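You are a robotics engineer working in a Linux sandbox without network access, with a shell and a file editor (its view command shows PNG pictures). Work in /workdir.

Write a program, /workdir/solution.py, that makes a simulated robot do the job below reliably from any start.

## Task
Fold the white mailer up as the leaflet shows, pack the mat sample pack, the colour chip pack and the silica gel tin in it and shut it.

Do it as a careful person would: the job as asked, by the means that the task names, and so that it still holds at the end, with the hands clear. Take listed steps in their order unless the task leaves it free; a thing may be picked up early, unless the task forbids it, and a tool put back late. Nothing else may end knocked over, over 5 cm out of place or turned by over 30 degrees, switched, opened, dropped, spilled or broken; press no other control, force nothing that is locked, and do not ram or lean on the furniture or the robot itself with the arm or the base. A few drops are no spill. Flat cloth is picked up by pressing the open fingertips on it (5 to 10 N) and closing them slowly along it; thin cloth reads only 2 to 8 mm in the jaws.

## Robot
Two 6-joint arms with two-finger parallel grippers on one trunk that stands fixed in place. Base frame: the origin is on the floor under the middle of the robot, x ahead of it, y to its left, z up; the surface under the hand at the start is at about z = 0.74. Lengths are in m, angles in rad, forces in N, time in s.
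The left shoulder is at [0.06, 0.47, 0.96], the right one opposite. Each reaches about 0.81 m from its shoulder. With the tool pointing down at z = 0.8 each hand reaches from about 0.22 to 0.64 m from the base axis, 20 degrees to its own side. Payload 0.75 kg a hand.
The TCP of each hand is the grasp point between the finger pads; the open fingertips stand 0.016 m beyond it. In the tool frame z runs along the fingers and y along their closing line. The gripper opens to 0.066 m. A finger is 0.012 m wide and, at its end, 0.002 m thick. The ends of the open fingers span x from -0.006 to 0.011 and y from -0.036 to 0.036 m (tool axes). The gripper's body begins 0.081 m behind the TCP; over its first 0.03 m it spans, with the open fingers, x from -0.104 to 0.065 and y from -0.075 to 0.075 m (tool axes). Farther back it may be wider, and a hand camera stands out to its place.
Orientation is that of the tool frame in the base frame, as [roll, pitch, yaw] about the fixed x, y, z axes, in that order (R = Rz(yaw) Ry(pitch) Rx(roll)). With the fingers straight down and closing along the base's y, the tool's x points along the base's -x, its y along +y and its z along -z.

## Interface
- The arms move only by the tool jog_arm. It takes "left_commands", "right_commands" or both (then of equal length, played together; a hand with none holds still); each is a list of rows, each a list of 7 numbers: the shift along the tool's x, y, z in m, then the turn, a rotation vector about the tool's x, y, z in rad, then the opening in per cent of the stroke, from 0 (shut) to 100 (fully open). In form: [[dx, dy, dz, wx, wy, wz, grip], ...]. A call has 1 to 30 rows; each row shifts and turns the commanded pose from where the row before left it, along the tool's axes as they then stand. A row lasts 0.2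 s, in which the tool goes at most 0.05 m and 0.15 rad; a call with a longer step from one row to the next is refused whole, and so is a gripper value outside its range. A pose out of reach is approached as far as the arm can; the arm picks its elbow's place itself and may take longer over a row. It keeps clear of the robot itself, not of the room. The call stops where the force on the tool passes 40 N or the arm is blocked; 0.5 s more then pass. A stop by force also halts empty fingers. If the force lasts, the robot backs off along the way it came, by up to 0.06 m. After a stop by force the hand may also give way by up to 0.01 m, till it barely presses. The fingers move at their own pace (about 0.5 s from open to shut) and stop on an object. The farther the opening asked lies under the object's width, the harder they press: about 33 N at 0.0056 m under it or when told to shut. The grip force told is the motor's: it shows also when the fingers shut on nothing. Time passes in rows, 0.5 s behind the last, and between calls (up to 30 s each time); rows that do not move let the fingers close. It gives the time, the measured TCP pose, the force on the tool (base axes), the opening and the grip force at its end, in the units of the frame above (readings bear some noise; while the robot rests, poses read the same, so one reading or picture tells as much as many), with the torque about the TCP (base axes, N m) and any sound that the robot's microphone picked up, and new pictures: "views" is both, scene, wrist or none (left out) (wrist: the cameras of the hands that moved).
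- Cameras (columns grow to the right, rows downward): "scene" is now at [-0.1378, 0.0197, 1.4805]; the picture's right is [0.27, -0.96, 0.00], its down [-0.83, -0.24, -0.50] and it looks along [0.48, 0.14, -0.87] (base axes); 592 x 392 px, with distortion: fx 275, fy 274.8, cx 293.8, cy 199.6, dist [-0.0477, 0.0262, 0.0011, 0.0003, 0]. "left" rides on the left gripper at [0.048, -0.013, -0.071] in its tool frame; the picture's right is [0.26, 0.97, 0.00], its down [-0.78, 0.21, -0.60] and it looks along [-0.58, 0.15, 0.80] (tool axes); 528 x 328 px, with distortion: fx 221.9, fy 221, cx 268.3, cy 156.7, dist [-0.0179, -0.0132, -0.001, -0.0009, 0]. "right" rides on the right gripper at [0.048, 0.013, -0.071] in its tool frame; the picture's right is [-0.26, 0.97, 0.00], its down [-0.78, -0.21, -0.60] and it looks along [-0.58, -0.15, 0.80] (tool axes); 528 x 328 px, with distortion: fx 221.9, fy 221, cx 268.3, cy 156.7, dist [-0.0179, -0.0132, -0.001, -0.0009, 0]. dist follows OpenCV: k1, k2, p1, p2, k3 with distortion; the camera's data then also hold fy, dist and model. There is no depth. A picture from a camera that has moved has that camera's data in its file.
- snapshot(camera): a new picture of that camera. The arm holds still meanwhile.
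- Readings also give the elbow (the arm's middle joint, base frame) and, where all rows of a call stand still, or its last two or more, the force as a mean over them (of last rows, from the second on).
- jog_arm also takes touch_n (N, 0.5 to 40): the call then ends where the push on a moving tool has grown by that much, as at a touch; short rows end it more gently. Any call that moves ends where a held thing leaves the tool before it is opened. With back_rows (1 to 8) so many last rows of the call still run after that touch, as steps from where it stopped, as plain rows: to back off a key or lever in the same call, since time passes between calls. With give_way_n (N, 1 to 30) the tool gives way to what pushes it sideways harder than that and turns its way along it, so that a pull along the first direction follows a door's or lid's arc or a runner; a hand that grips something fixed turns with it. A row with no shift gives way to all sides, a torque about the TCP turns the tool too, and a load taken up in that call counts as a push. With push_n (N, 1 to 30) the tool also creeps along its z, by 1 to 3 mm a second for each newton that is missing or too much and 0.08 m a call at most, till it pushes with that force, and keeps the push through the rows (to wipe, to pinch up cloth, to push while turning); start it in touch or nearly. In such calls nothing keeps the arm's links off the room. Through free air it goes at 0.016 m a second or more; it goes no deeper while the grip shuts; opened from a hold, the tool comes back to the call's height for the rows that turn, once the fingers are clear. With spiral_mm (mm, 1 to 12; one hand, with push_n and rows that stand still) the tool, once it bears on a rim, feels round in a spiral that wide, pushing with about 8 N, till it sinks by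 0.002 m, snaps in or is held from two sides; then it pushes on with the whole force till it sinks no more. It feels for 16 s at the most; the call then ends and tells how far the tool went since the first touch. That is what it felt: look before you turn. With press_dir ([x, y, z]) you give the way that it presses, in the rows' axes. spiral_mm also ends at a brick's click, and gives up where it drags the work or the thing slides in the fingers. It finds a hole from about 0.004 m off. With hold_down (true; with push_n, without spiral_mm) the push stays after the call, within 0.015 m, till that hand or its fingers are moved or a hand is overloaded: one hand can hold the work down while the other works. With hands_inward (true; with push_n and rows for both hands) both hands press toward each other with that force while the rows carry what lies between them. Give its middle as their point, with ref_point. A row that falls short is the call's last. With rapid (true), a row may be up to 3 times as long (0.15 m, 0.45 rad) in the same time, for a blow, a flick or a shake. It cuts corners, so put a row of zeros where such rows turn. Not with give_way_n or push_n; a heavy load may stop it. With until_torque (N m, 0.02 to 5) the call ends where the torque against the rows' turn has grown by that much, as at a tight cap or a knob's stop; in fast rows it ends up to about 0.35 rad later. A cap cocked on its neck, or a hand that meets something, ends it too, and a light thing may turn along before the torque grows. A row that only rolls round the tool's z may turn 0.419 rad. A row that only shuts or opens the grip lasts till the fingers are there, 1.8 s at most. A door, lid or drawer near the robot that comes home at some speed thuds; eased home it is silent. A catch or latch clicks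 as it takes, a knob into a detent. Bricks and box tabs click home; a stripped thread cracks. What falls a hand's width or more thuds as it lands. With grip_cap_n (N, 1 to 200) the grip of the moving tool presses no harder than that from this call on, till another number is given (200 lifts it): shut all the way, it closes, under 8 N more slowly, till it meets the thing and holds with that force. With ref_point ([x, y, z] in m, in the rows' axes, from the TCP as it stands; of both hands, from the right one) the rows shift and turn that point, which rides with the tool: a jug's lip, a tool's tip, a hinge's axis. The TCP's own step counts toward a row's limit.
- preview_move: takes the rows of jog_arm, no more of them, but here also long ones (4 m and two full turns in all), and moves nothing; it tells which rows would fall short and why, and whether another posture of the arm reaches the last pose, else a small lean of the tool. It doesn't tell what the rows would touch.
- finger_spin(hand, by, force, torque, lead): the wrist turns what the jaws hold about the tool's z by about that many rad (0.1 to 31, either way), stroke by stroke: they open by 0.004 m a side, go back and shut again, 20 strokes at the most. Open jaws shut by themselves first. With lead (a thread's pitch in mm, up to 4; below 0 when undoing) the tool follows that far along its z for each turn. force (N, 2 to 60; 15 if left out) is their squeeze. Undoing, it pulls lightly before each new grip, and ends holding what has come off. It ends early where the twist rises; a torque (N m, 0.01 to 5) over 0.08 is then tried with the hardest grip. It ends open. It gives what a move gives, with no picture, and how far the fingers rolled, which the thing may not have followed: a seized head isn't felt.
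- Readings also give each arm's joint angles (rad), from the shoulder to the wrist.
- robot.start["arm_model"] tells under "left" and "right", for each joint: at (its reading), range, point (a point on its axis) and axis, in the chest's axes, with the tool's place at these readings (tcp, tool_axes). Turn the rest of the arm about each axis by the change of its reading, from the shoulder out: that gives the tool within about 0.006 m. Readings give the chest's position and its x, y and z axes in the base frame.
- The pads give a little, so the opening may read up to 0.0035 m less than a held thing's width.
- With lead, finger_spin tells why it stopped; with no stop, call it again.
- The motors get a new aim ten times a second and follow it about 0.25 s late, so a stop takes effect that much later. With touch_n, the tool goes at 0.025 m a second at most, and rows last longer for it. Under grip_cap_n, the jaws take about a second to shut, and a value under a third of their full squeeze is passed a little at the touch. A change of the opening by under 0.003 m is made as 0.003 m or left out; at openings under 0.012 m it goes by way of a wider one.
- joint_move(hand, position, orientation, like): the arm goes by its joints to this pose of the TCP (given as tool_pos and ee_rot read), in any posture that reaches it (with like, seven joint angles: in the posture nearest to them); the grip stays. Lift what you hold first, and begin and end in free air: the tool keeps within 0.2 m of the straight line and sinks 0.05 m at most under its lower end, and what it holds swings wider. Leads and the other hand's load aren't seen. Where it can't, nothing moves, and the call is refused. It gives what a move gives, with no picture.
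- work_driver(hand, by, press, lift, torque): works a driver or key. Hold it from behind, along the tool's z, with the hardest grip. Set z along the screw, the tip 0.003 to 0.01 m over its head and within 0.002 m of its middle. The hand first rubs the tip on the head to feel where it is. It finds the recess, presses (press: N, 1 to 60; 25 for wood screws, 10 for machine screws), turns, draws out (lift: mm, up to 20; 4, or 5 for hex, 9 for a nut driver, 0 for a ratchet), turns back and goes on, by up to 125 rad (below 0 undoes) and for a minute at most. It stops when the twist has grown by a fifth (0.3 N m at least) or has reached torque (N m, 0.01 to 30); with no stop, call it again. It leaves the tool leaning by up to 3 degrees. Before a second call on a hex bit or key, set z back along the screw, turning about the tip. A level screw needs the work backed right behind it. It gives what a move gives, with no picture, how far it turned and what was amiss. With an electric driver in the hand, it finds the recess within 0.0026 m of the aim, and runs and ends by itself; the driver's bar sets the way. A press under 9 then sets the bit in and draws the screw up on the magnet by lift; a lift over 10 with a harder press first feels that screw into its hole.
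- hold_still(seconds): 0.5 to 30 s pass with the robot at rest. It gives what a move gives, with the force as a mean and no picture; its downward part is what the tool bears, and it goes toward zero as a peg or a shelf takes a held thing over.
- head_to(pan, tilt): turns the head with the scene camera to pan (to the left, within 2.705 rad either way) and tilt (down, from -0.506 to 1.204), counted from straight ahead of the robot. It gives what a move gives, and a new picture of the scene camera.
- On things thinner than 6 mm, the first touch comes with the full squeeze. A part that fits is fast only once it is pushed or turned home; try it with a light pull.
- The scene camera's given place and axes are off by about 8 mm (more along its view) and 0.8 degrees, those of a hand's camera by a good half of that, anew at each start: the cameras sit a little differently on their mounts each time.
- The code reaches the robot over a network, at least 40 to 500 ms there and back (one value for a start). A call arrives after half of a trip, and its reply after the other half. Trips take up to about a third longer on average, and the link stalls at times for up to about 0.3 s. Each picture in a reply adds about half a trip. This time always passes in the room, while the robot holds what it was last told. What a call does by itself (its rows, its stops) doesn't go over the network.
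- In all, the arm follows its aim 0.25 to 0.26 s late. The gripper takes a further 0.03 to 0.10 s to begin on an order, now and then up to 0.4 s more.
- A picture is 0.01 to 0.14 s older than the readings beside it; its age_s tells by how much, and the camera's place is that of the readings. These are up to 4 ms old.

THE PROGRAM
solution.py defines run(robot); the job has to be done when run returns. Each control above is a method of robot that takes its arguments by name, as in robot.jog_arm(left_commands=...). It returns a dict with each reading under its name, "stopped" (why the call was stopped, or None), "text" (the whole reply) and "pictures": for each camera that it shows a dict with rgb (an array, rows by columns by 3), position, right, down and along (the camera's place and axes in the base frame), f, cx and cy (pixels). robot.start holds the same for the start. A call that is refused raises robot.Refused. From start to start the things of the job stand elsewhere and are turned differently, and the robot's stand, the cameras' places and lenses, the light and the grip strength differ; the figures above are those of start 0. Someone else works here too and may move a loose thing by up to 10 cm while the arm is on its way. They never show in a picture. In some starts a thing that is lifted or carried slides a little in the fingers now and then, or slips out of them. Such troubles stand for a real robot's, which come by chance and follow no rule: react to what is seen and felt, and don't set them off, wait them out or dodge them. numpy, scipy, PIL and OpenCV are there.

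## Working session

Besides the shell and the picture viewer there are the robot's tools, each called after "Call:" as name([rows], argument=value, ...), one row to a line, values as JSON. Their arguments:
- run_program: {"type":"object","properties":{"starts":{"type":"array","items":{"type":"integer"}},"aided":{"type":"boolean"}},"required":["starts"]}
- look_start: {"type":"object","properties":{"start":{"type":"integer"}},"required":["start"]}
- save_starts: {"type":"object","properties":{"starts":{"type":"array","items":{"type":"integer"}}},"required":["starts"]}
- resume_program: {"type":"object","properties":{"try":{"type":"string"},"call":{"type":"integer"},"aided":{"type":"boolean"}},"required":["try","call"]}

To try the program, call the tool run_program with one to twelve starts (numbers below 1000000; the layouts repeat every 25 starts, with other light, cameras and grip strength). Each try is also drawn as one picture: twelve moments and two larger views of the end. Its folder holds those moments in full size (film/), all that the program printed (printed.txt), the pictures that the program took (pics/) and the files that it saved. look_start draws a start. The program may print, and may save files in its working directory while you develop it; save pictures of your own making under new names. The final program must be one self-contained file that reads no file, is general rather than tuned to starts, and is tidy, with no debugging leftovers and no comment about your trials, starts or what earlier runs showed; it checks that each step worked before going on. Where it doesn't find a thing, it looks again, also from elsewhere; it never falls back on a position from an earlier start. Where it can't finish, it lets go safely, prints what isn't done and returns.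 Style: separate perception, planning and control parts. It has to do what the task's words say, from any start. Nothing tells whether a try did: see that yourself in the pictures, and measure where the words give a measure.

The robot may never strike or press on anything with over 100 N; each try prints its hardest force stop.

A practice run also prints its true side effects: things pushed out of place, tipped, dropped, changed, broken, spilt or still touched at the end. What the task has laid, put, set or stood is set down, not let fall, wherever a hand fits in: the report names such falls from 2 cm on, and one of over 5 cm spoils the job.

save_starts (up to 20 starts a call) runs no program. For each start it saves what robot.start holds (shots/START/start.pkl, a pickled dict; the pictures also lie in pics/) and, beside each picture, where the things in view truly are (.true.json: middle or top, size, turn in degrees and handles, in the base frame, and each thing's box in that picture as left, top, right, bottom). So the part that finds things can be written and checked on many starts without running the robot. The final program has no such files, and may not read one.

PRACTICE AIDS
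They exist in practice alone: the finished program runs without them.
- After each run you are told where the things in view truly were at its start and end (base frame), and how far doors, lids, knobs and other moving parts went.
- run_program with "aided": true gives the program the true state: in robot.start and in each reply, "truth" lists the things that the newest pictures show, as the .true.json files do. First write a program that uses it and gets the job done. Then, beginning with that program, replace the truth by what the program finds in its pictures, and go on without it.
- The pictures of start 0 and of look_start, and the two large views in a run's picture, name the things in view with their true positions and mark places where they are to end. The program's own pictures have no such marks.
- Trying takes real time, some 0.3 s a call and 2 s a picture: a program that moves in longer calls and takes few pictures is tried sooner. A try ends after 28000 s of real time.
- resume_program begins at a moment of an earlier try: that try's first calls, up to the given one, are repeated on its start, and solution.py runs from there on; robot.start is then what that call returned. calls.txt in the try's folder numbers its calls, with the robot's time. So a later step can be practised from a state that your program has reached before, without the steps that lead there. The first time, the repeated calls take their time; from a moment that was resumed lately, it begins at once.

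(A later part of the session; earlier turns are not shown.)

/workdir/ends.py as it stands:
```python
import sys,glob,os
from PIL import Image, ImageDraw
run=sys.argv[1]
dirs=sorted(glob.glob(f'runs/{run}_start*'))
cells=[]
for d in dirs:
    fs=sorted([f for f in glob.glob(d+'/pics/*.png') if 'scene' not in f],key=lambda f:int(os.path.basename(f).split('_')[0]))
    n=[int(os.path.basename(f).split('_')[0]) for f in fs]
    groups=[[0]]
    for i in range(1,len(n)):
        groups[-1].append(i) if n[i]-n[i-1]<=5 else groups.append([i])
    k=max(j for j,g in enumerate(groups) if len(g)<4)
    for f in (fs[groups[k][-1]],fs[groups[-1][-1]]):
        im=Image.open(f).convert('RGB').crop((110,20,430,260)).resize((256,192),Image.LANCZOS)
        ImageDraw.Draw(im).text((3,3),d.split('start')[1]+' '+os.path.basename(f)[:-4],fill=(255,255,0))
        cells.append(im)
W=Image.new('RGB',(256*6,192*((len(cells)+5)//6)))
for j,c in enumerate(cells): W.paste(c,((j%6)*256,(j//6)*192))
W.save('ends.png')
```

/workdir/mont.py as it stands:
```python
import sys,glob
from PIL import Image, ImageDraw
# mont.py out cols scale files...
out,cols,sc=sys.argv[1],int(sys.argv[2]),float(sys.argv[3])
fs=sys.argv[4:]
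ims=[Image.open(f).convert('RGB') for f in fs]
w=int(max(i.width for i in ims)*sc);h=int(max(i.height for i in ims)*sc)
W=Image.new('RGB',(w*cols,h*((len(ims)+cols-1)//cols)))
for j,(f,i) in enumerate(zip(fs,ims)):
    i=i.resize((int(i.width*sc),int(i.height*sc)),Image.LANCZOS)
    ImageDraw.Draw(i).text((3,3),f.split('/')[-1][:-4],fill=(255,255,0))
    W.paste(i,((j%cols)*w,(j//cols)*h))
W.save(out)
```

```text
truly, at the start (base frame, m): white mailer middle [0.304, 0.121, 0.741], turned -56.0 degrees; mat sample pack middle [0.415, -0.188, 0.748], turned 44.0 degrees; white mailer inside top [0.307, 0.123, 0.743], turned -56.0 degrees; colour chip pack middle [0.279, 0.522, 0.748], turned 142.0 degrees; silica gel tin middle [0.474, 0.408, 0.748], turned -151.0 degrees; white mailer right front ear middle [0.303, -0.022, 0.741], turned to -0.0 degrees (shut 90.0, open 0.0); white mailer front wall middle [0.236, 0.075, 0.741], turned to -0.0 degrees (shut 90.0, open 0.0); white mailer right outer wall middle [0.377, 0.014, 0.741], turned to -0.0 degrees (shut 90.0, open 0.0); white mailer right wall top middle [0.396, -0.014, 0.741], turned to 0.0 degrees (shut 90.0, open 0.0); white mailer right inner wall middle [0.414, -0.041, 0.741], turned to 0.0 degrees (shut 90.0, open 0.0); white mailer right back ear middle [0.438, 0.069, 0.741], turned to 0.0 degrees (shut 90.0, open 0.0); white mailer back wall middle [0.373, 0.168, 0.741], turned to -0.0 degrees (shut 90.0, open 0.0); white mailer left outer wall middle [0.232, 0.228, 0.741], turned to -0.0 degrees (shut 90.0, open 0.0); white mailer left lid wing middle [0.379, 0.304, 0.741], turned to 0.0 degrees (shut 90.0, open 0.0); white mailer right lid wing middle [0.502, 0.123, 0.741], turned to 0.0 degrees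 (shut 90.0, open 0.0); white mailer left back ear middle [0.305, 0.265, 0.741], turned to 0.0 degrees (shut 90.0, open 0.0)
truly, at the end (base frame, m): white mailer right wall top middle [0.405, -0.111, 0.802], turned to 93.5 degrees (shut 90.0, open 0.0); white mailer right outer wall middle [0.405, -0.114, 0.772], turned to 89.6 degrees (shut 90.0, open 0.0); white mailer right inner wall middle [0.405, -0.107, 0.772], turned to 85.8 degrees (shut 90.0, open 0.0); white mailer left wall top middle [0.419, 0.079, 0.803], turned to 90.2 degrees (shut 90.0, open 0.0); white mailer left front ear middle [0.389, 0.081, 0.771], turned to 89.4 degrees (shut 90.0, open 0.0); white mailer left outer wall middle [0.419, 0.082, 0.772], turned to 89.5 degrees (shut 90.0, open 0.0); white mailer left inner wall middle [0.419, 0.075, 0.773], turned to 89.1 degrees (shut 90.0, open 0.0); white mailer left lid wing middle [0.42, 0.071, 0.778], turned to 88.9 degrees (shut 90.0, open 0.0)
truly, parts that move: white mailer right front ear turns from 90 (shut) to 0 (open) degrees: -0 at the start, -28.9 to 137 on the way, 89.5 at the end; white mailer front wall turns from 90 (shut) to 0 (open) degrees: -0 at the start, -0 to 147.2 on the way, 89.2 at the end; white mailer right outer wall turns from 90 (shut) to 0 (open) degrees: -0 at the start, -0.2 to 90.4 on the way, 89.6 at the end; white mailer right wall top turns from 90 (shut) to 0 (open) degrees: 0 at the start, -0.1 to 98.4 on the way, 93.5 at the end; white mailer right inner wall turns from 90 (shut) to 0 (open) degrees: 0 at the start, 0 to 105.8 on the way, 85.8 at the end; white mailer right back ear turns from 90 (shut) to 0 (open) degrees: 0 at the start, -38 to 142.4 on the way, 89.5 at the end; white mailer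 back wall turns from 90 (shut) to 0 (open) degrees: -0 at the start, -0.3 to 150.5 on the way, 91.1 at the end; white mailer left outer wall turns from 90 (shut) to 0 (open) degrees: -0 at the start, -0.2 to 90.5 on the way, 89.5 at the end
Could not raise the back wall: the right hand does not reach all the way.
The mailer is packed and shut.

start 515: the program ran to its end; ended at 1997 s after 1122 calls; force stops 0; side effects: none; picture: runs/141_start515/film.png
truly, at the start (base frame, m): white mailer middle [0.388, 0.041, 0.741], turned -66.0 degrees; mat sample pack middle [0.534, -0.23, 0.748], turned -137.0 degrees; white mailer inside top [0.392, 0.043, 0.743], turned -66.0 degrees; colour chip pack middle [0.456, 0.432, 0.748], turned 26.0 degrees; silica gel tin middle [0.631, 0.436, 0.748], turned 129.0 degrees; white mailer front wall middle [0.313, 0.008, 0.741], turned to -0.0 degrees (shut 90.0, open 0.0); white mailer right front ear middle [0.362, -0.1, 0.741], turned to -0.0 degrees (shut 90.0, open 0.0); white mailer right outer wall middle [0.441, -0.076, 0.741], turned to -0.0 degrees (shut 90.0, open 0.0); white mailer right wall top middle [0.455, -0.107, 0.741], turned to 0.0 degrees (shut 90.0, open 0.0); white mailer back wall middle [0.464, 0.075, 0.741], turned to -0.0 degrees (shut 90.0, open 0.0); white mailer left lid wing middle [0.494, 0.209, 0.741], turned to 0.0 degrees (shut 90.0, open 0.0); white mailer right back ear middle [0.511, -0.033, 0.741], turned to 0.0 degrees (shut 90.0, open 0.0); white mailer left front ear middle [0.266, 0.116, 0.741], turned to -0.0 degrees (shut 90.0, open 0.0); white mailer right inner wall middle [0.469, -0.138, 0.741], turned to 0.0 degrees (shut 90.0, open 0.0); white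 mailer left back ear middle [0.415, 0.183, 0.741], turned to 0.0 degrees (shut 90.0, open 0.0); white mailer left outer wall middle [0.336, 0.159, 0.741], turned to -0.0 degrees (shut 90.0, open 0.0)
truly, at the end (base frame, m): white mailer right wall top middle [0.417, -0.1, 0.802], turned to 93.4 degrees (shut 90.0, open 0.0); white mailer left wall top middle [0.421, 0.091, 0.803], turned to 89.2 degrees (shut 90.0, open 0.0); white mailer right outer wall middle [0.417, -0.103, 0.772], turned to 89.6 degrees (shut 90.0, open 0.0); white mailer left front ear middle [0.392, 0.091, 0.771], turned to 89.4 degrees (shut 90.0, open 0.0); white mailer right inner wall middle [0.417, -0.096, 0.772], turned to 86.0 degrees (shut 90.0, open 0.0); white mailer left outer wall middle [0.422, 0.094, 0.772], turned to 89.5 degrees (shut 90.0, open 0.0); white mailer left inner wall middle [0.421, 0.087, 0.773], turned to 90.1 degrees (shut 90.0, open 0.0); white mailer left lid wing middle [0.422, 0.083, 0.778], turned to 89.0 degrees (shut 90.0, open 0.0)
truly, parts that move: white mailer front wall turns from 90 (shut) to 0 (open) degrees: -0 at the start, -0 to 146.6 on the way, 89.2 at the end; white mailer right front ear turns from 90 (shut) to 0 (open) degrees: -0 at the start, -27.9 to 133.3 on the way, 89.4 at the end; white mailer right outer wall turns from 90 (shut) to 0 (open) degrees: -0 at the start, -0.1 to 90.4 on the way, 89.6 at the end; white mailer right wall top turns from 90 (shut) to 0 (open) degrees: 0 at the start, -0.3 to 98.3 on the way, 93.4 at the end; white mailer back wall turns from 90 (shut) to 0 (open) degrees: -0 at the start, -0.4 to 148.2 on the way, 91.2 at the end; white mailer left lid wing turns from 90 (shut) to 0 (open) degrees: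 0 at the start, 0 to 96.4 on the way, 89 at the end; white mailer right back ear turns from 90 (shut) to 0 (open) degrees: 0 at the start, -27.8 to 141.9 on the way, 89.5 at the end; white mailer left front ear turns from 90 (shut) to 0 (open) degrees: -0 at the start, -27.9 to 131.7 on the way, 89.4 at the end
Could not raise the back wall: the right hand does not reach all the way.
The mailer is packed and shut.

start 516: the program ran to its end; ended at 2170 s after 1123 calls; force stops 0; side effects: none; picture: runs/141_start516/film.png
truly, at the start (base frame, m): white mailer middle [0.43, -0.067, 0.741], turned 120.0 degrees; mat sample pack middle [0.508, -0.347, 0.748], turned 46.0 degrees; white mailer inside top [0.426, -0.069, 0.743], turned 120.0 degrees; colour chip pack middle [0.353, 0.383, 0.748], turned -41.0 degrees; silica gel tin middle [0.471, 0.176, 0.748], turned -32.0 degrees; white mailer right inner wall middle [0.331, 0.103, 0.741], turned to 0.0 degrees (shut 90.0, open 0.0); white mailer right wall top middle [0.348, 0.074, 0.741], turned to 0.0 degrees (shut 90.0, open 0.0); white mailer right outer wall middle [0.365, 0.045, 0.741], turned to -0.0 degrees (shut 90.0, open 0.0); white mailer right front ear middle [0.441, 0.076, 0.741], turned to -0.0 degrees (shut 90.0, open 0.0); white mailer right back ear middle [0.3, -0.006, 0.741], turned to 0.0 degrees (shut 90.0, open 0.0); white mailer back wall middle [0.358, -0.108, 0.741], turned to -0.0 degrees (shut 90.0, open 0.0); white mailer lid middle [0.288, -0.149, 0.741], turned to -0.0 degrees (shut 90.0, open 0.0); white mailer right lid wing middle [0.232, -0.055, 0.741], turned to 0.0 degrees (shut 90.0, open 0.0); white mailer left back ear middle [0.419,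 -0.21, 0.741], turned to 0.0 degrees (shut 90.0, open 0.0); white mailer left lid wing middle [0.343, -0.244, 0.741], turned to 0.0 degrees (shut 90.0, open 0.0); white mailer tuck flap middle [0.22, -0.188, 0.741], turned to -0.0 degrees (shut 90.0, open 0.0)
truly, at the end (base frame, m): white mailer right wall top middle [0.425, -0.101, 0.803], turned to 90.3 degrees (shut 90.0, open 0.0); white mailer left wall top middle [0.426, 0.089, 0.802], turned to 90.5 degrees (shut 90.0, open 0.0); white mailer left front ear middle [0.396, 0.089, 0.771], turned to 89.4 degrees (shut 90.0, open 0.0); white mailer right inner wall middle [0.425, -0.097, 0.773], turned to 89.0 degrees (shut 90.0, open 0.0); white mailer left outer wall middle [0.426, 0.092, 0.772], turned to 89.5 degrees (shut 90.0, open 0.0); white mailer left lid wing middle [0.427, 0.081, 0.778], turned to 89.0 degrees (shut 90.0, open 0.0)
truly, parts that move: white mailer right inner wall turns from 90 (shut) to 0 (open) degrees: 0 at the start, 0 to 110.1 on the way, 89 at the end; white mailer right wall top turns from 90 (shut) to 0 (open) degrees: 0 at the start, -0.6 to 98.4 on the way, 90.3 at the end; white mailer right outer wall turns from 90 (shut) to 0 (open) degrees: -0 at the start, -0.1 to 90.4 on the way, 89.5 at the end; white mailer right front ear turns from 90 (shut) to 0 (open) degrees: -0 at the start, -20.2 to 137.1 on the way, 89.4 at the end; white mailer right back ear turns from 90 (shut) to 0 (open) degrees: 0 at the start, -27.7 to 139.6 on the way, 89.5 at the end; white mailer back wall turns from 90 (shut) to 0 (open) degrees: -0 at the start, -0.4 to 147.6 on the way, 91.2 at the end; white mailer lid turns from 90 (shut) to 0 (open) degrees: -0 at the start, -63.7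 to 91.4 on the way, 91.4 at the end; white mailer right lid wing turns from 90 (shut) to 0 (open) degrees: 0 at the start, 0 to 97.4 on the way, 89 at the end
The mailer is packed and shut.

start 517: the program ran to its end; ended at 2222 s after 1228 calls; force stops 0; side effects: none; picture: runs/141_start517/film.png
truly, at the start (base frame, m): white mailer middle [0.343, 0.16, 0.741], turned -74.0 degrees; mat sample pack middle [0.351, -0.203, 0.748], turned -24.0 degrees; white mailer inside top [0.347, 0.161, 0.743], turned -74.0 degrees; colour chip pack middle [0.501, 0.464, 0.748], turned -104.0 degrees; silica gel tin middle [0.612, 0.362, 0.748], turned -10.0 degrees; white mailer right front ear middle [0.297, 0.024, 0.741], turned to -0.0 degrees (shut 90.0, open 0.0); white mailer right outer wall middle [0.378, 0.036, 0.741], turned to -0.0 degrees (shut 90.0, open 0.0); white mailer right wall top middle [0.388, 0.003, 0.741], turned to 0.0 degrees (shut 90.0, open 0.0); white mailer right inner wall middle [0.397, -0.029, 0.741], turned to 0.0 degrees (shut 90.0, open 0.0); white mailer front wall middle [0.264, 0.137, 0.741], turned to -0.0 degrees (shut 90.0, open 0.0); white mailer right back ear middle [0.454, 0.069, 0.741], turned to 0.0 degrees (shut 90.0, open 0.0); white mailer left inner wall middle [0.29, 0.349, 0.741], turned to 0.0 degrees (shut 90.0, open 0.0); white mailer left wall top middle [0.299, 0.317, 0.741], turned to 0.0 degrees (shut 90.0, open 0.0); white mailer left back ear middle [0.39, 0.296, 0.741], turned to 0.0 degrees (shut 90.0, open 0.0); white mailer back wall middle [0.423, 0.183, 0.741], turned to -0.0 degrees (shut 90.0, open 0.0); white mailer left lid wing middle [0.472, 0.31, 0.741], turned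 to 0.0 degrees (shut 90.0, open 0.0)
truly, at the end (base frame, m): white mailer right wall top middle [0.436, -0.105, 0.802], turned to 90.6 degrees (shut 90.0, open 0.0); white mailer left wall top middle [0.424, 0.085, 0.803], turned to 88.4 degrees (shut 90.0, open 0.0); white mailer left front ear middle [0.394, 0.083, 0.771], turned to 89.4 degrees (shut 90.0, open 0.0); white mailer right outer wall middle [0.436, -0.108, 0.772], turned to 89.5 degrees (shut 90.0, open 0.0); white mailer left outer wall middle [0.423, 0.088, 0.772], turned to 89.5 degrees (shut 90.0, open 0.0); white mailer right inner wall middle [0.436, -0.101, 0.772], turned to 88.8 degrees (shut 90.0, open 0.0); white mailer left inner wall middle [0.424, 0.081, 0.773], turned to 91.0 degrees (shut 90.0, open 0.0); white mailer left lid wing middle [0.425, 0.077, 0.778], turned to 89.0 degrees (shut 90.0, open 0.0)
truly, parts that move: white mailer right front ear turns from 90 (shut) to 0 (open) degrees: -0 at the start, -33 to 133.2 on the way, 89.4 at the end; white mailer right outer wall turns from 90 (shut) to 0 (open) degrees: -0 at the start, -0.1 to 90.4 on the way, 89.5 at the end; white mailer right wall top turns from 90 (shut) to 0 (open) degrees: 0 at the start, -0.2 to 98.4 on the way, 90.6 at the end; white mailer right inner wall turns from 90 (shut) to 0 (open) degrees: 0 at the start, 0 to 107.4 on the way, 88.8 at the end; white mailer front wall turns from 90 (shut) to 0 (open) degrees: -0 at the start, -0 to 148.1 on the way, 89.2 at the end; white mailer right back ear turns from 90 (shut) to 0 (open) degrees: 0 at the start, -25.4 to 142.5 on the way, 89.5 at the end; white mailer left inner wall turns from 90 (shut) to 0 (open) degrees: 0 at the start, 0 to 109.9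 on the way, 91 at the end; white mailer left wall top turns from 90 (shut) to 0 (open) degrees: 0 at the start, -0.7 to 97.3 on the way, 88.4 at the end
The mailer is packed and shut.

start 519: the program ran to its end; ended at 2130 s after 1109 calls; force stops 0; side effects: none; picture: runs/141_start519/film.png
truly, at the start (base frame, m): white mailer middle [0.326, 0.087, 0.741], turned -80.0 degrees; mat sample pack middle [0.456, -0.218, 0.748], turned 65.0 degrees; white mailer inside top [0.33, 0.088, 0.743], turned -80.0 degrees; colour chip pack middle [0.255, 0.383, 0.748], turned -162.0 degrees; silica gel tin middle [0.454, 0.344, 0.748], turned 165.0 degrees; white mailer right outer wall middle [0.349, -0.04, 0.741], turned to -0.0 degrees (shut 90.0, open 0.0); white mailer right wall top middle [0.355, -0.073, 0.741], turned to 0.0 degrees (shut 90.0, open 0.0); white mailer right inner wall middle [0.361, -0.106, 0.741], turned to 0.0 degrees (shut 90.0, open 0.0); white mailer right front ear middle [0.267, -0.044, 0.741], turned to -0.0 degrees (shut 90.0, open 0.0); white mailer right back ear middle [0.427, -0.014, 0.741], turned to 0.0 degrees (shut 90.0, open 0.0); white mailer front wall middle [0.244, 0.072, 0.741], turned to 0.0 degrees (shut 90.0, open 0.0); white mailer left lid wing middle [0.468, 0.225, 0.741], turned to 0.0 degrees (shut 90.0, open 0.0); white mailer back wall middle [0.408, 0.102, 0.741], turned to -0.0 degrees (shut 90.0, open 0.0); white mailer right lid wing middle [0.508, 0.01, 0.741], turned to 0.0 degrees (shut 90.0, open 0.0); white mailer left back ear middle [0.385, 0.218, 0.741], turned to 0.0 degrees (shut 90.0, open 0.0); white mailer left inner wall middle [0.29, 0.28, 0.741], turned to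 0.0 degrees (shut 90.0, open 0.0)
truly, at the end (base frame, m): white mailer right wall top middle [0.428, -0.1, 0.802], turned to 90.6 degrees (shut 90.0, open 0.0); white mailer left wall top middle [0.421, 0.09, 0.802], turned to 90.6 degrees (shut 90.0, open 0.0); white mailer right outer wall middle [0.428, -0.103, 0.772], turned to 89.5 degrees (shut 90.0, open 0.0); white mailer left front ear middle [0.391, 0.089, 0.771], turned to 89.4 degrees (shut 90.0, open 0.0); white mailer right inner wall middle [0.428, -0.096, 0.772], turned to 88.8 degrees (shut 90.0, open 0.0); white mailer left outer wall middle [0.421, 0.094, 0.772], turned to 89.5 degrees (shut 90.0, open 0.0); white mailer left inner wall middle [0.421, 0.087, 0.772], turned to 88.7 degrees (shut 90.0, open 0.0); white mailer left lid wing middle [0.422, 0.083, 0.778], turned to 88.9 degrees (shut 90.0, open 0.0)
truly, parts that move: white mailer right outer wall turns from 90 (shut) to 0 (open) degrees: -0 at the start, -0.1 to 90.4 on the way, 89.5 at the end; white mailer right wall top turns from 90 (shut) to 0 (open) degrees: 0 at the start, -0.2 to 98.5 on the way, 90.6 at the end; white mailer right inner wall turns from 90 (shut) to 0 (open) degrees: 0 at the start, 0 to 106.7 on the way, 88.8 at the end; white mailer right front ear turns from 90 (shut) to 0 (open) degrees: -0 at the start, -23.1 to 137.3 on the way, 89.4 at the end; white mailer right back ear turns from 90 (shut) to 0 (open) degrees: 0 at the start, -27.8 to 137.1 on the way, 89.5 at the end; white mailer front wall turns from 90 (shut) to 0 (open) degrees: 0 at the start, 0 to 144.7 on the way, 89.2 at the end; white mailer left lid wing turns from 90 (shut) to 0 (open) degrees: 0 at the start, -0.7 to 95.9 on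 the way, 88.9 at the end; white mailer back wall turns from 90 (shut) to 0 (open) degrees: -0 at the start, -0.4 to 148.1 on the way, 91.2 at the end
Could not pack the colour chip pack: the colour chip pack is not where it was.
The mailer is packed and shut.

start 520: the program ran to its end; ended at 2322 s after 1295 calls; force stops 0; side effects: none; picture: runs/141_start520/film.png
truly, at the start (base frame, m): white mailer middle [0.287, -0.006, 0.741], turned -82.0 degrees; mat sample pack middle [0.475, -0.277, 0.748], turned 54.0 degrees; white mailer inside top [0.291, -0.005, 0.743], turned -82.0 degrees; colour chip pack middle [0.326, 0.32, 0.748], turned 149.0 degrees; silica gel tin middle [0.436, 0.221, 0.748], turned 26.0 degrees; white mailer right outer wall middle [0.304, -0.134, 0.741], turned to -0.0 degrees (shut 90.0, open 0.0); white mailer right wall top middle [0.309, -0.167, 0.741], turned to 0.0 degrees (shut 90.0, open 0.0); white mailer left back ear middle [0.352, 0.122, 0.741], turned to 0.0 degrees (shut 90.0, open 0.0); white mailer right back ear middle [0.383, -0.112, 0.741], turned to 0.0 degrees (shut 90.0, open 0.0); white mailer right inner wall middle [0.313, -0.2, 0.741], turned to 0.0 degrees (shut 90.0, open 0.0); white mailer left wall top middle [0.265, 0.155, 0.741], turned to 0.0 degrees (shut 90.0, open 0.0); white mailer left outer wall middle [0.269, 0.122, 0.741], turned to -0.0 degrees (shut 90.0, open 0.0); white mailer left inner wall middle [0.26, 0.188, 0.741], turned to 0.0 degrees (shut 90.0, open 0.0); white mailer right front ear middle [0.222, -0.134, 0.741], turned to -0.0 degrees (shut 90.0, open 0.0); white mailer left lid wing middle [0.435, 0.124, 0.741], turned to 0.0 degrees (shut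 90.0, open 0.0); white mailer right lid wing middle [0.465, -0.092, 0.741], turned to 0.0 degrees (shut 90.0, open 0.0)
truly, at the end (base frame, m): white mailer right wall top middle [0.424, -0.104, 0.802], turned to 92.6 degrees (shut 90.0, open 0.0); white mailer left wall top middle [0.415, 0.086, 0.803], turned to 89.0 degrees (shut 90.0, open 0.0); white mailer right inner wall middle [0.424, -0.101, 0.772], turned to 86.8 degrees (shut 90.0, open 0.0); white mailer left front ear middle [0.385, 0.084, 0.771], turned to 89.4 degrees (shut 90.0, open 0.0); white mailer left outer wall middle [0.414, 0.089, 0.772], turned to 89.5 degrees (shut 90.0, open 0.0); white mailer left lid wing middle [0.416, 0.078, 0.778], turned to 88.9 degrees (shut 90.0, open 0.0)
truly, parts that move: white mailer right outer wall turns from 90 (shut) to 0 (open) degrees: -0 at the start, -0.1 to 90.4 on the way, 89.6 at the end; white mailer right wall top turns from 90 (shut) to 0 (open) degrees: 0 at the start, -0.6 to 98.5 on the way, 92.6 at the end; white mailer left back ear turns from 90 (shut) to 0 (open) degrees: 0 at the start, -32.8 to 138.8 on the way, 89.4 at the end; white mailer right back ear turns from 90 (shut) to 0 (open) degrees: 0 at the start, -32.8 to 140.6 on the way, 89.5 at the end; white mailer right inner wall turns from 90 (shut) to 0 (open) degrees: 0 at the start, 0 to 107 on the way, 86.8 at the end; white mailer left wall top turns from 90 (shut) to 0 (open) degrees: 0 at the start, 0 to 98.3 on the way, 89 at the end; white mailer left outer wall turns from 90 (shut) to 0 (open) degrees: -0 at the start, -0.2 to 90.5 on the way, 89.5 at the end; white mailer left inner wall turns from 90 (shut) to 0 (open) degrees: 0 at the start, 0 to 109.9 on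 the way, 90.4 at the end
Could not raise the back wall: the right hand does not reach all the way.
Could not pack the colour chip pack: a move ended early: out of reach.
The mailer is packed and shut.

start 521: the program ran to its end; ended at 1904 s after 1109 calls; force stops 0; side effects: none; picture: runs/141_start521/film.png
truly, at the start (base frame, m): white mailer middle [0.351, 0.118, 0.741], turned -112.0 degrees; mat sample pack middle [0.533, -0.353, 0.748], turned -102.0 degrees; white mailer inside top [0.355, 0.117, 0.743], turned -112.0 degrees; colour chip pack middle [0.541, 0.266, 0.748], turned -85.0 degrees; silica gel tin middle [0.442, 0.432, 0.748], turned 78.0 degrees; white mailer right inner wall middle [0.278, -0.064, 0.741], turned to 0.0 degrees (shut 90.0, open 0.0); white mailer right wall top middle [0.291, -0.033, 0.741], turned to 0.0 degrees (shut 90.0, open 0.0); white mailer right outer wall middle [0.303, -0.002, 0.741], turned to -0.0 degrees (shut 90.0, open 0.0); white mailer right front ear middle [0.232, 0.039, 0.741], turned to -0.0 degrees (shut 90.0, open 0.0); white mailer right back ear middle [0.383, -0.022, 0.741], turned to 0.0 degrees (shut 90.0, open 0.0); white mailer right lid wing middle [0.463, -0.045, 0.741], turned to 0.0 degrees (shut 90.0, open 0.0); white mailer front wall middle [0.275, 0.149, 0.741], turned to -0.0 degrees (shut 90.0, open 0.0); white mailer back wall middle [0.429, 0.087, 0.741], turned to -0.0 degrees (shut 90.0, open 0.0); white mailer left front ear middle [0.32, 0.258, 0.741], turned to -0.0 degrees (shut 90.0, open 0.0); white mailer left outer wall middle [0.4, 0.238, 0.741], turned to -0.0 degrees (shut 90.0, open 0.0); white mailer left wall top middle [0.412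, 0.269, 0.741], turned to 0.0 degrees (shut 90.0, open 0.0)
truly, at the end (base frame, m): white mailer right wall top middle [0.408, -0.1, 0.803], turned to 90.3 degrees (shut 90.0, open 0.0); white mailer left wall top middle [0.406, 0.09, 0.802], turned to 90.5 degrees (shut 90.0, open 0.0); white mailer left front ear middle [0.376, 0.09, 0.771], turned to 89.4 degrees (shut 90.0, open 0.0); white mailer right inner wall middle [0.408, -0.096, 0.773], turned to 89.1 degrees (shut 90.0, open 0.0); white mailer left outer wall middle [0.406, 0.094, 0.772], turned to 89.5 degrees (shut 90.0, open 0.0); white mailer left inner wall middle [0.406, 0.086, 0.772], turned to 88.8 degrees (shut 90.0, open 0.0); white mailer left lid wing middle [0.407, 0.082, 0.778], turned to 89.0 degrees (shut 90.0, open 0.0)
truly, parts that move: white mailer right inner wall turns from 90 (shut) to 0 (open) degrees: 0 at the start, 0 to 110.4 on the way, 89.1 at the end; white mailer right wall top turns from 90 (shut) to 0 (open) degrees: 0 at the start, -0.4 to 98.4 on the way, 90.3 at the end; white mailer right outer wall turns from 90 (shut) to 0 (open) degrees: -0 at the start, -0.1 to 90.4 on the way, 89.5 at the end; white mailer right front ear turns from 90 (shut) to 0 (open) degrees: -0 at the start, -23 to 140.6 on the way, 89.4 at the end; white mailer right back ear turns from 90 (shut) to 0 (open) degrees: 0 at the start, -31.3 to 138.9 on the way, 89.5 at the end; white mailer right lid wing turns from 90 (shut) to 0 (open) degrees: 0 at the start, 0 to 97.7 on the way, 89 at the end; white mailer front wall turns from 90 (shut) to 0 (open) degrees: -0 at the start, -0 to 144.6 on the way, 89.3 at the end; white mailer back wall turns from 90 (shut) to 0 (open) degrees: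 -0 at the start, -0.3 to 149 on the way, 91.1 at the end
The mailer is packed and shut.

start 522: the program ran to its end; ended at 1996 s after 1167 calls; force stops 1, the hardest at 40 N; side effects: none; picture: runs/141_start522/film.png
truly, at the start (base frame, m): white mailer middle [0.365, -0.135, 0.741], turned -84.0 degrees; mat sample pack middle [0.478, -0.423, 0.748], turned -179.0 degrees; white mailer inside top [0.369, -0.135, 0.743], turned -84.0 degrees; colour chip pack middle [0.449, 0.233, 0.748], turned -52.0 degrees; silica gel tin middle [0.603, 0.112, 0.748], turned -112.0 degrees; white mailer left inner wall middle [0.344, 0.06, 0.741], turned to 0.0 degrees (shut 90.0, open 0.0); white mailer left wall top middle [0.348, 0.027, 0.741], turned to 0.0 degrees (shut 90.0, open 0.0); white mailer left outer wall middle [0.352, -0.007, 0.741], turned to -0.0 degrees (shut 90.0, open 0.0); white mailer left back ear middle [0.434, -0.009, 0.741], turned to 0.0 degrees (shut 90.0, open 0.0); white mailer left front ear middle [0.272, -0.027, 0.741], turned to -0.0 degrees (shut 90.0, open 0.0); white mailer right back ear middle [0.459, -0.244, 0.741], turned to 0.0 degrees (shut 90.0, open 0.0); white mailer right inner wall middle [0.387, -0.33, 0.741], turned to 0.0 degrees (shut 90.0, open 0.0); white mailer right wall top middle [0.383, -0.297, 0.741], turned to 0.0 degrees (shut 90.0, open 0.0); white mailer right outer wall middle [0.379, -0.263, 0.741], turned to -0.0 degrees (shut 90.0, open 0.0); white mailer right lid wing middle [0.541, -0.226, 0.741], turned to 0.0 degrees (shut 90.0, open 0.0); white mailer left lid wing middle [0.517, -0.009, 0.741], turned to 0.0 degrees (shut 90.0, open 0.0)
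truly, at the end (base frame, m): white mailer right wall top middle [0.436, -0.105, 0.802], turned to 92.0 degrees (shut 90.0, open 0.0); white mailer right inner wall middle [0.436, -0.101, 0.772], turned to 87.4 degrees (shut 90.0, open 0.0); white mailer left wall top middle [0.425, 0.085, 0.802], turned to 90.5 degrees (shut 90.0, open 0.0); white mailer left front ear middle [0.396, 0.083, 0.771], turned to 89.4 degrees (shut 90.0, open 0.0); white mailer left outer wall middle [0.425, 0.088, 0.772], turned to 89.5 degrees (shut 90.0, open 0.0); white mailer left lid wing middle [0.427, 0.077, 0.778], turned to 88.9 degrees (shut 90.0, open 0.0)
truly, parts that move: white mailer left inner wall turns from 90 (shut) to 0 (open) degrees: 0 at the start, 0 to 110.9 on the way, 88.9 at the end; white mailer left wall top turns from 90 (shut) to 0 (open) degrees: 0 at the start, -0.2 to 97.3 on the way, 90.5 at the end; white mailer left outer wall turns from 90 (shut) to 0 (open) degrees: -0 at the start, -0.2 to 90.5 on the way, 89.5 at the end; white mailer left back ear turns from 90 (shut) to 0 (open) degrees: 0 at the start, -27.8 to 139.8 on the way, 89.5 at the end; white mailer left front ear turns from 90 (shut) to 0 (open) degrees: -0 at the start, -27.9 to 131.1 on the way, 89.4 at the end; white mailer right back ear turns from 90 (shut) to 0 (open) degrees: 0 at the start, -27.8 to 136.4 on the way, 89.5 at the end; white mailer right inner wall turns from 90 (shut) to 0 (open) degrees: 0 at the start, 0 to 111 on the way, 87.4 at the end; white mailer right wall top turns from 90 (shut) to 0 (open) degrees: 0 at the start, -0.6 to 98.4 on the way, 92 at the end
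Could not raise the front wall: a move ended early: stopped in row 1 (left hand): the force on the tool passed its limit at 40 N (the readings are from after the stop); the commanded pose is now the measured one.
The mailer is packed and shut.

start 523: the program ran to its end; ended at 2080 s after 1138 calls; force stops 0; side effects: none; picture: runs/141_start523/film.png
truly, at the start (base frame, m): white mailer middle [0.273, -0.023, 0.741], turned -92.0 degrees; mat sample pack middle [0.539, -0.395, 0.748], turned 86.0 degrees; white mailer inside top [0.277, -0.023, 0.743], turned -92.0 degrees; colour chip pack middle [0.265, 0.313, 0.748], turned 101.0 degrees; silica gel tin middle [0.515, 0.195, 0.748], turned -83.0 degrees; white mailer right back ear middle [0.35, -0.144, 0.741], turned to 0.0 degrees (shut 90.0, open 0.0); white mailer right outer wall middle [0.268, -0.152, 0.741], turned to -0.0 degrees (shut 90.0, open 0.0); white mailer right wall top middle [0.267, -0.186, 0.741], turned to 0.0 degrees (shut 90.0, open 0.0); white mailer right inner wall middle [0.266, -0.219, 0.741], turned to 0.0 degrees (shut 90.0, open 0.0); white mailer left outer wall middle [0.278, 0.106, 0.741], turned to -0.0 degrees (shut 90.0, open 0.0); white mailer left wall top middle [0.279, 0.14, 0.741], turned to 0.0 degrees (shut 90.0, open 0.0); white mailer right lid wing middle [0.434, -0.138, 0.741], turned to 0.0 degrees (shut 90.0, open 0.0); white mailer left front ear middle [0.196, 0.098, 0.741], turned to -0.0 degrees (shut 90.0, open 0.0); white mailer right front ear middle [0.187, -0.138, 0.741], turned to -0.0 degrees (shut 90.0, open 0.0); white mailer left inner wall middle [0.28, 0.173, 0.741], turned to 0.0 degrees (shut 90.0, open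 0.0); white mailer left back ear middle [0.359, 0.092, 0.741], turned to 0.0 degrees (shut 90.0, open 0.0)
truly, at the end (base frame, m): white mailer left wall top middle [0.408, 0.095, 0.803], turned to 90.1 degrees (shut 90.0, open 0.0); white mailer right wall top middle [0.415, -0.095, 0.802], turned to 93.2 degrees (shut 90.0, open 0.0); white mailer left outer wall middle [0.407, 0.098, 0.772], turned to 89.5 degrees (shut 90.0, open 0.0); white mailer left lid wing middle [0.409, 0.087, 0.778], turned to 89.0 degrees (shut 90.0, open 0.0); white mailer right inner wall middle [0.415, -0.092, 0.772], turned to 86.1 degrees (shut 90.0, open 0.0)
truly, parts that move: white mailer right back ear turns from 90 (shut) to 0 (open) degrees: 0 at the start, -27.9 to 140 on the way, 89.5 at the end; white mailer right outer wall turns from 90 (shut) to 0 (open) degrees: -0 at the start, -0.2 to 90.4 on the way, 89.6 at the end; white mailer right wall top turns from 90 (shut) to 0 (open) degrees: 0 at the start, 0 to 99 on the way, 93.2 at the end; white mailer right inner wall turns from 90 (shut) to 0 (open) degrees: 0 at the start, 0 to 111.3 on the way, 86.1 at the end; white mailer left outer wall turns from 90 (shut) to 0 (open) degrees: -0 at the start, -0.2 to 91.2 on the way, 89.5 at the end; white mailer left wall top turns from 90 (shut) to 0 (open) degrees: 0 at the start, 0 to 94.7 on the way, 90.1 at the end; white mailer right lid wing turns from 90 (shut) to 0 (open) degrees: 0 at the start, 0 to 97.1 on the way, 89 at the end; white mailer left front ear turns from 90 (shut) to 0 (open) degrees: -0 at the start, -22.3 to 134.4 on the way, 89.4 at the end
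Could not set aside the silica gel tin: the silica gel tin is not where it was.
Could not raise the back wall: the right hand does not reach all the way.
The mailer is packed and shut.
```

```bash
cd /workdir; python ends.py 141
```

```text
(no output)
```

View /workdir/ends.png

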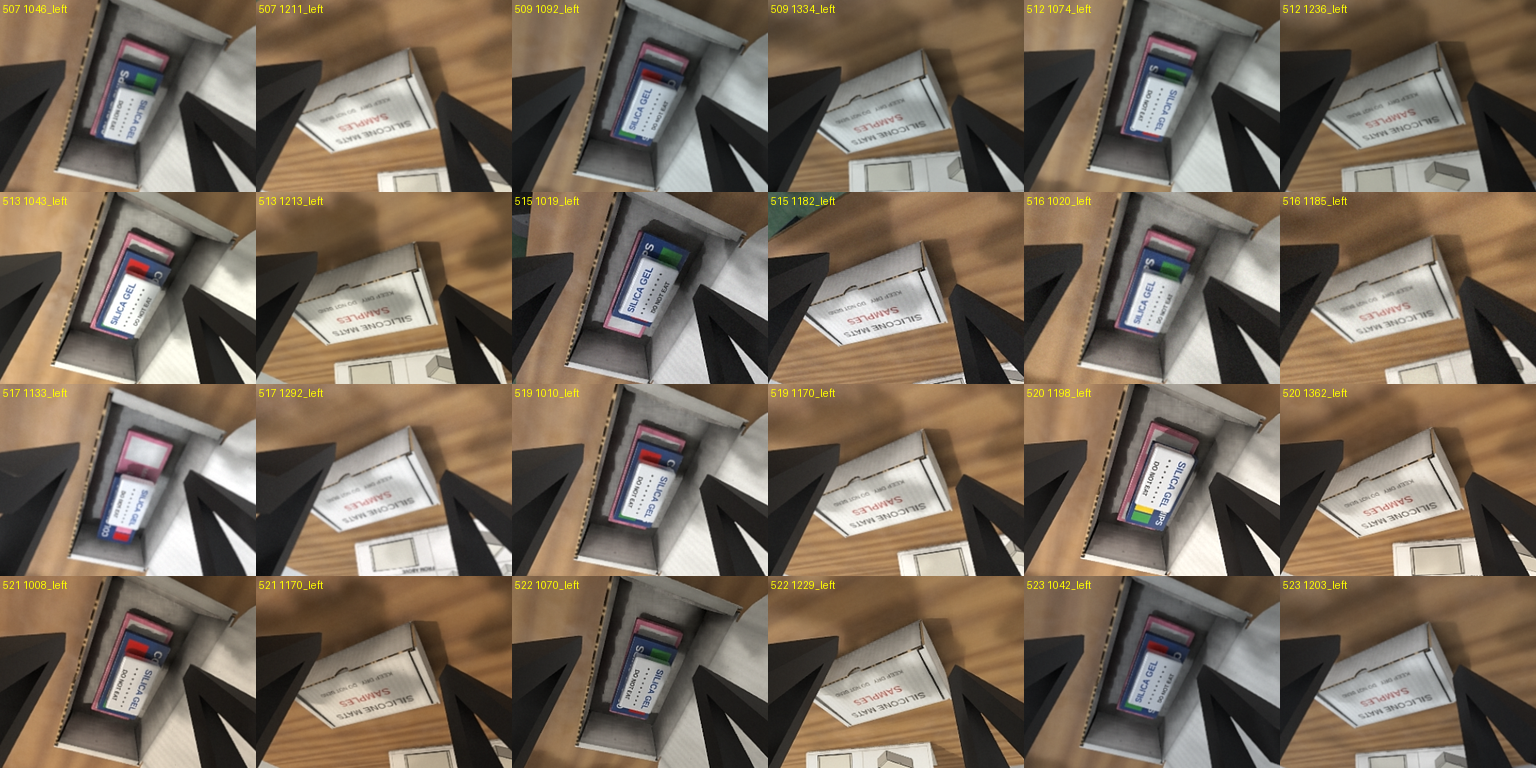

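```bash
cd /workdir; cp final.py final_24.py; grep -n -i "reach\|left the\|stop" runs/141_start520/calls.txt | cut -c1-220 | tail -20; sed -n 254,347p src/e_job.py; sed -n 391,412p src/e_job.py
```

```text
def nearer_hand(pack):
    return 'left' if pack.y > 0 else 'right'


# ======================================================================================
# The steps
# ======================================================================================

# ------------------------------------------------------------------------ moving the packs

def surroundings(work, hand, pack):
    others = [other.cloud(0.01) for other in work.packs.values() if other.name != pack.name]
    standing = work.obstacles(hand)
    return Travel(hand, STROKE, np.vstack([standing[standing[:, 2] > TABLE + 6 * MM], *others]))


def pick_up(work, hand, name, target, steepest):
    """Take a pack and lift it just clear. Gives the goal at which it would lie on its target."""
    arm, hands = work.arms[hand], work.hands
    for height in (0.085, 0.035, 0.025):
        pack = work.packs[name]
        plan = plan_carry(surroundings(work, hand, pack), pack, target, steepest)
        if plan is None:
            raise Trouble(f'the {name} cannot be gripped where it lies')
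        grip = gripping(pack, plan[1], plan[0])
        if height > 0.05 or np.linalg.norm(turn_of(arm.goal.axes.T @ grip.axes)) > 0.5:
            work.travel(hand, grip.but(UP * 0.085), grip)
        hands.go(hand, grip.but(UP * height), pace=0.012, grip_cap_n=200)
        if height > 0.03:
            work.look_at_pack(hand, name)
    hands.settle(hand)
    hands.go(hand, grip, pace=0.007, touch_n=14)
    hands.go(hand, grip.but(opening=0), grip_cap_n=28)
    del work.packs[name]
    check_grip(arm, pack)
    outward = np.array([max(Travel.DECK[0] + 0.015 - pack.cloud()[:, 0].min(), 0), 0, 0])
    hands.go(hand, grip.but(UP * 0.022, opening=0), grip.but(UP * 0.022 + outward, opening=0), pace=0.012)
    return gripping(target, plan[2], plan[0]).but(opening=0)


def check_grip(arm, pack):
    if abs(arm.opening - pack.size[1] + 1 * MM) > 3.5 * MM:
        raise Trouble(f'the {pack.name} is not in the jaws')


def carry(work, hand, pack, over):
    """Take a pack to a goal, low over the table if the wrist can follow that way and nothing stands in it."""
    start, around = work.arms[hand].goal, Travel(hand, pack.size[1], work.obstacles(hand), pack.size[0] / 2)
    way = [between(start, over, share) for share in spaced(0, 1, 0.1)]
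    if min(choose_bend(hand, [start, over])) < 0 or min(around.clearance(g.tip, g.axes, 0) for g in way) < 3 * MM:
        work.hands.go(hand, start.but(UP * 0.03))
        work.travel(hand, over.but(UP * 0.03), over, load=pack.size[0] / 2)
    work.hands.go(hand, over, pace=0.02)
    check_grip(work.arms[hand], pack)


def drag(work, name):
    """Press on a pack that lies too far out or too far in, and slide it into easy reach."""
    pack = work.packs[name]
    hand = nearer_hand(pack)
    things = np.vstack([work.box.cloud()] + [other.cloud(0.01) for other in work.packs.values() if other is not pack])
    plan = plan_drag(surroundings(work, hand, pack), pack, drag_way(hand, pack, things))
    if plan is None:
        raise Trouble(f'the {name} is out of reach')
    path, way = plan
    work.approach(hand, [path[0].but(UP * 0.04), path[0], path[0]], path[-1], path[-1].but(way))
    work.look_at_pack(hand, name)
    shift = work.packs.pop(name).origin - pack.origin
    work.hands.go(hand, *[goal.but(shift) for goal in path], pace=0.008)
    work.bear_down(12.0, hand)
    work.hands.go(hand, work.arms[hand].goal.but(way), pace=0.01)
    work.release(hand)


def set_aside(work, name, area):
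    """Carry a pack, low over the table, to a place beside the work."""
    pack = work.packs[name]
    hand, others = nearer_hand(pack), [other for other in work.packs.values() if other is not pack]
    work.park(OTHER[hand])
    places = [place for place in parking_places(pack, hand, others, area)
              if bare(work.overview, place.cloud(0.01), work.box, pack)]
    around = surroundings(work, hand, pack)
    target = next((place for place in places[:4] if plan_carry(around, pack, place, 40)), None)
    if target is None:
        return drag(work, name)
    lay = pick_up(work, hand, name, target, 40)
    carry(work, hand, pack, lay.but(UP * 0.022))
    work.hands.go(hand, lay, pace=0.008)
    check_grip(work.arms[hand], pack)
    work.hands.go(hand, lay.but(opening=STROKE), grip_cap_n=200)
    work.hands.go(hand, lay.but(UP * 0.085, opening=STROKE), pace=0.015)
    work.packs[name] = measure_pack(work.hands.look(hand), target, work.box) or target


def recover(work, name):
    """Find a pack that was lost at the box. If it leans on the wall, inside or out, get it to lie flat."""
    hand, box = work.loading, work.box

    def on_table():
        with suppress(Trouble):
            work.seek_pack(name)
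            if work.packs[name].gap(work.box.at(PANELS['base'].points)) > 6 * MM:
                work.loading = None
            else:
                del work.packs[name]
        return name in work.packs

    if on_table():
        return
    if not work.look_into_box(hand, name) and -SIDE[hand] * box.y < 0.06:
        shift_by_wall(work, box.placed(*box.at([45 * SIDE[hand], 0, 0])[:2], box.yaw), SIDE[hand])
        if on_table():
            return
    tamp(work, hand)
    work.check_packed(hand, name)
```

```bash
cd /workdir && cat runs/141_start520/printed.txt; ls runs/141_start520/pics/*.png | xargs -n1 basename | sort -n | awk -F_ '$1>1040 && $1<1215' | tr '\n' ' '; echo; sed -n 1020,1140p runs/141_start520/calls.txt | awk '{printf "%s:%s:%s ", $1,$2,substr($4,1,4)}'
```

```text
Could not raise the back wall: the right hand does not reach all the way.
Could not pack the colour chip pack: a move ended early: out of reach.
The mailer is packed and shut.
1059_left.png 1061_left.png 1064_right.png 1066_right.png 1070_right.png 1072_right.png 1091_right.png 1095_left.png 1097_left.png 1118_left.png 1120_left.png 1122_right.png 1124_right.png 1127_scene.png 1129_left.png 1131_left.png 1133_left.png 1136_right.png 1138_right.png 1140_right.png 1143_left.png 1154_left.png 1165_left.png 1167_left.png 1169_right.png 1171_right.png 1175_left.png 1177_left.png 1198_left.png 
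1020:1793.2:jog_ 1021:1794.0:jog_ 1022:1795.1:jog_ 1023:1797.5:jog_ 1024:1800.7:join 1025:1802.0:jog_ 1026:1802.1:snap 1027:1804.7:join 1028:1806.6:join 1029:1807.5:jog_ 1030:1807.6:snap 1031:1809.5:jog_ 1032:1809.7:snap 1033:1810.8:jog_ 1034:1811.7:jog_ 1035:1813.3:jog_ 1036:1814.8:jog_ 1037:1816.0:jog_ 1038:1819.5:jog_ 1039:1822.6:jog_ 1040:1823.5:jog_ 1041:1824.4:jog_ 1042:1825.2:jog_ 1043:1827.3:jog_ 1044:1828.2:jog_ 1045:1829.0:jog_ 1046:1829.9:jog_ 1047:1832.2:jog_ 1048:1833.3:jog_ 1049:1834.6:jog_ 1050:1836.0:jog_ 1051:1837.9:jog_ 1052:1840.9:join 1053:1841.1:snap 1054:1842.9:join 1055:1843.0:snap 1056:1844.9:join 1057:1845.1:snap 1058:1846.9:join 1059:1847.0:snap 1060:1853.3:join 1061:1855.1:join 1062:1856.2:head 1063:1858.4:join 1064:1858.6:snap 1065:1860.5:join 1066:1860.7:snap 1067:1862.6:join 1068:1862.7:snap 1069:1864.9:join 1070:1866.7:join 1071:1866.8:snap 1072:1868.7:join 1073:1868.9:snap 1074:1870.8:join 1075:1871.0:snap 1076:1873.2:join 1077:1875.5:join 1078:1875.6:snap 1079:1877.2:join 1080:1879.7:jog_ 1081:1880.6:jog_ 1082:1881.5:jog_ 1083:1882.3:jog_ 1084:1885.8:jog_ 1085:1888.0:jog_ 1086:1890.1:jog_ 1087:1891.2:join 1088:1892.6:jog_ 1089:1892.8:snap 1090:1895.0:join 1091:1896.9:jog_ 1092:1898.6:jog_ 1093:1900.0:jog_ 1094:1903.3:jog_ 1095:1904.6:jog_ 1096:1906.1:jog_ 1097:1908.2:jog_ 1098:1910.0:join 1099:1911.3:jog_ 1100:1911.5:snap 1101:1913.3:join 1102:1913.5:snap 1103:1915.3:join 1104:1915.5:snap 1105:1917.3:join 1106:1917.5:snap 1107:1921.0:join 1108:1923.0:join 1109:1923.8:jog_ 1110:1924.0:snap 1111:1925.9:jog_ 1112:1926.0:snap 1113:1927.1:jog_ 1114:1927.9:jog_ 1115:1928.8:jog_ 1116:1929.7:jog_ 1117:1931.3:jog_ 1118:1933.0:jog_ 1119:1934.3:jog_ 1120:1938.2:jog_ 1121:1941.2:jog_ 1122:1942.0:jog_ 1123:1942.9:jog_ 1124:1943.7:jog_ 1125:1945.4:jog_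 1126:1946.3:jog_ 1127:1947.1:jog_ 1128:1948.2:jog_ 1129:1950.4:jog_ 1130:1953.5:join 1131:1954.5:jog_ 1132:1954.7:snap 1133:1956.8:join 1134:1958.7:jog_ 1135:1960.9:jog_ 1136:1962.4:jog_ 1137:1964.9:jog_ 1138:1967.7:join 1139:1970.4:jog_ 1140:1972.1:jog_ 
```

```bash
cd /workdir && P=runs/141_start520/pics; python mont.py m.png 3 0.8 $P/1097_left.png $P/1118_left.png $P/1127_scene.png $P/1131_left.png $P/1143_left.png $P/1154_left.png; sed -n 1036,1052p runs/141_start520/calls.txt
```

```text
1036 1814.8 s jog_arm
1037 1816.0 s jog_arm
1038 1819.5 s jog_arm
1039 1822.6 s jog_arm
1040 1823.5 s jog_arm
1041 1824.4 s jog_arm
1042 1825.2 s jog_arm
1043 1827.3 s jog_arm
1044 1828.2 s jog_arm
1045 1829.0 s jog_arm
1046 1829.9 s jog_arm
1047 1832.2 s jog_arm
1048 1833.3 s jog_arm
1049 1834.6 s jog_arm
1050 1836.0 s jog_arm
1051 1837.9 s jog_arm
1052 1840.9 s joint_move
```

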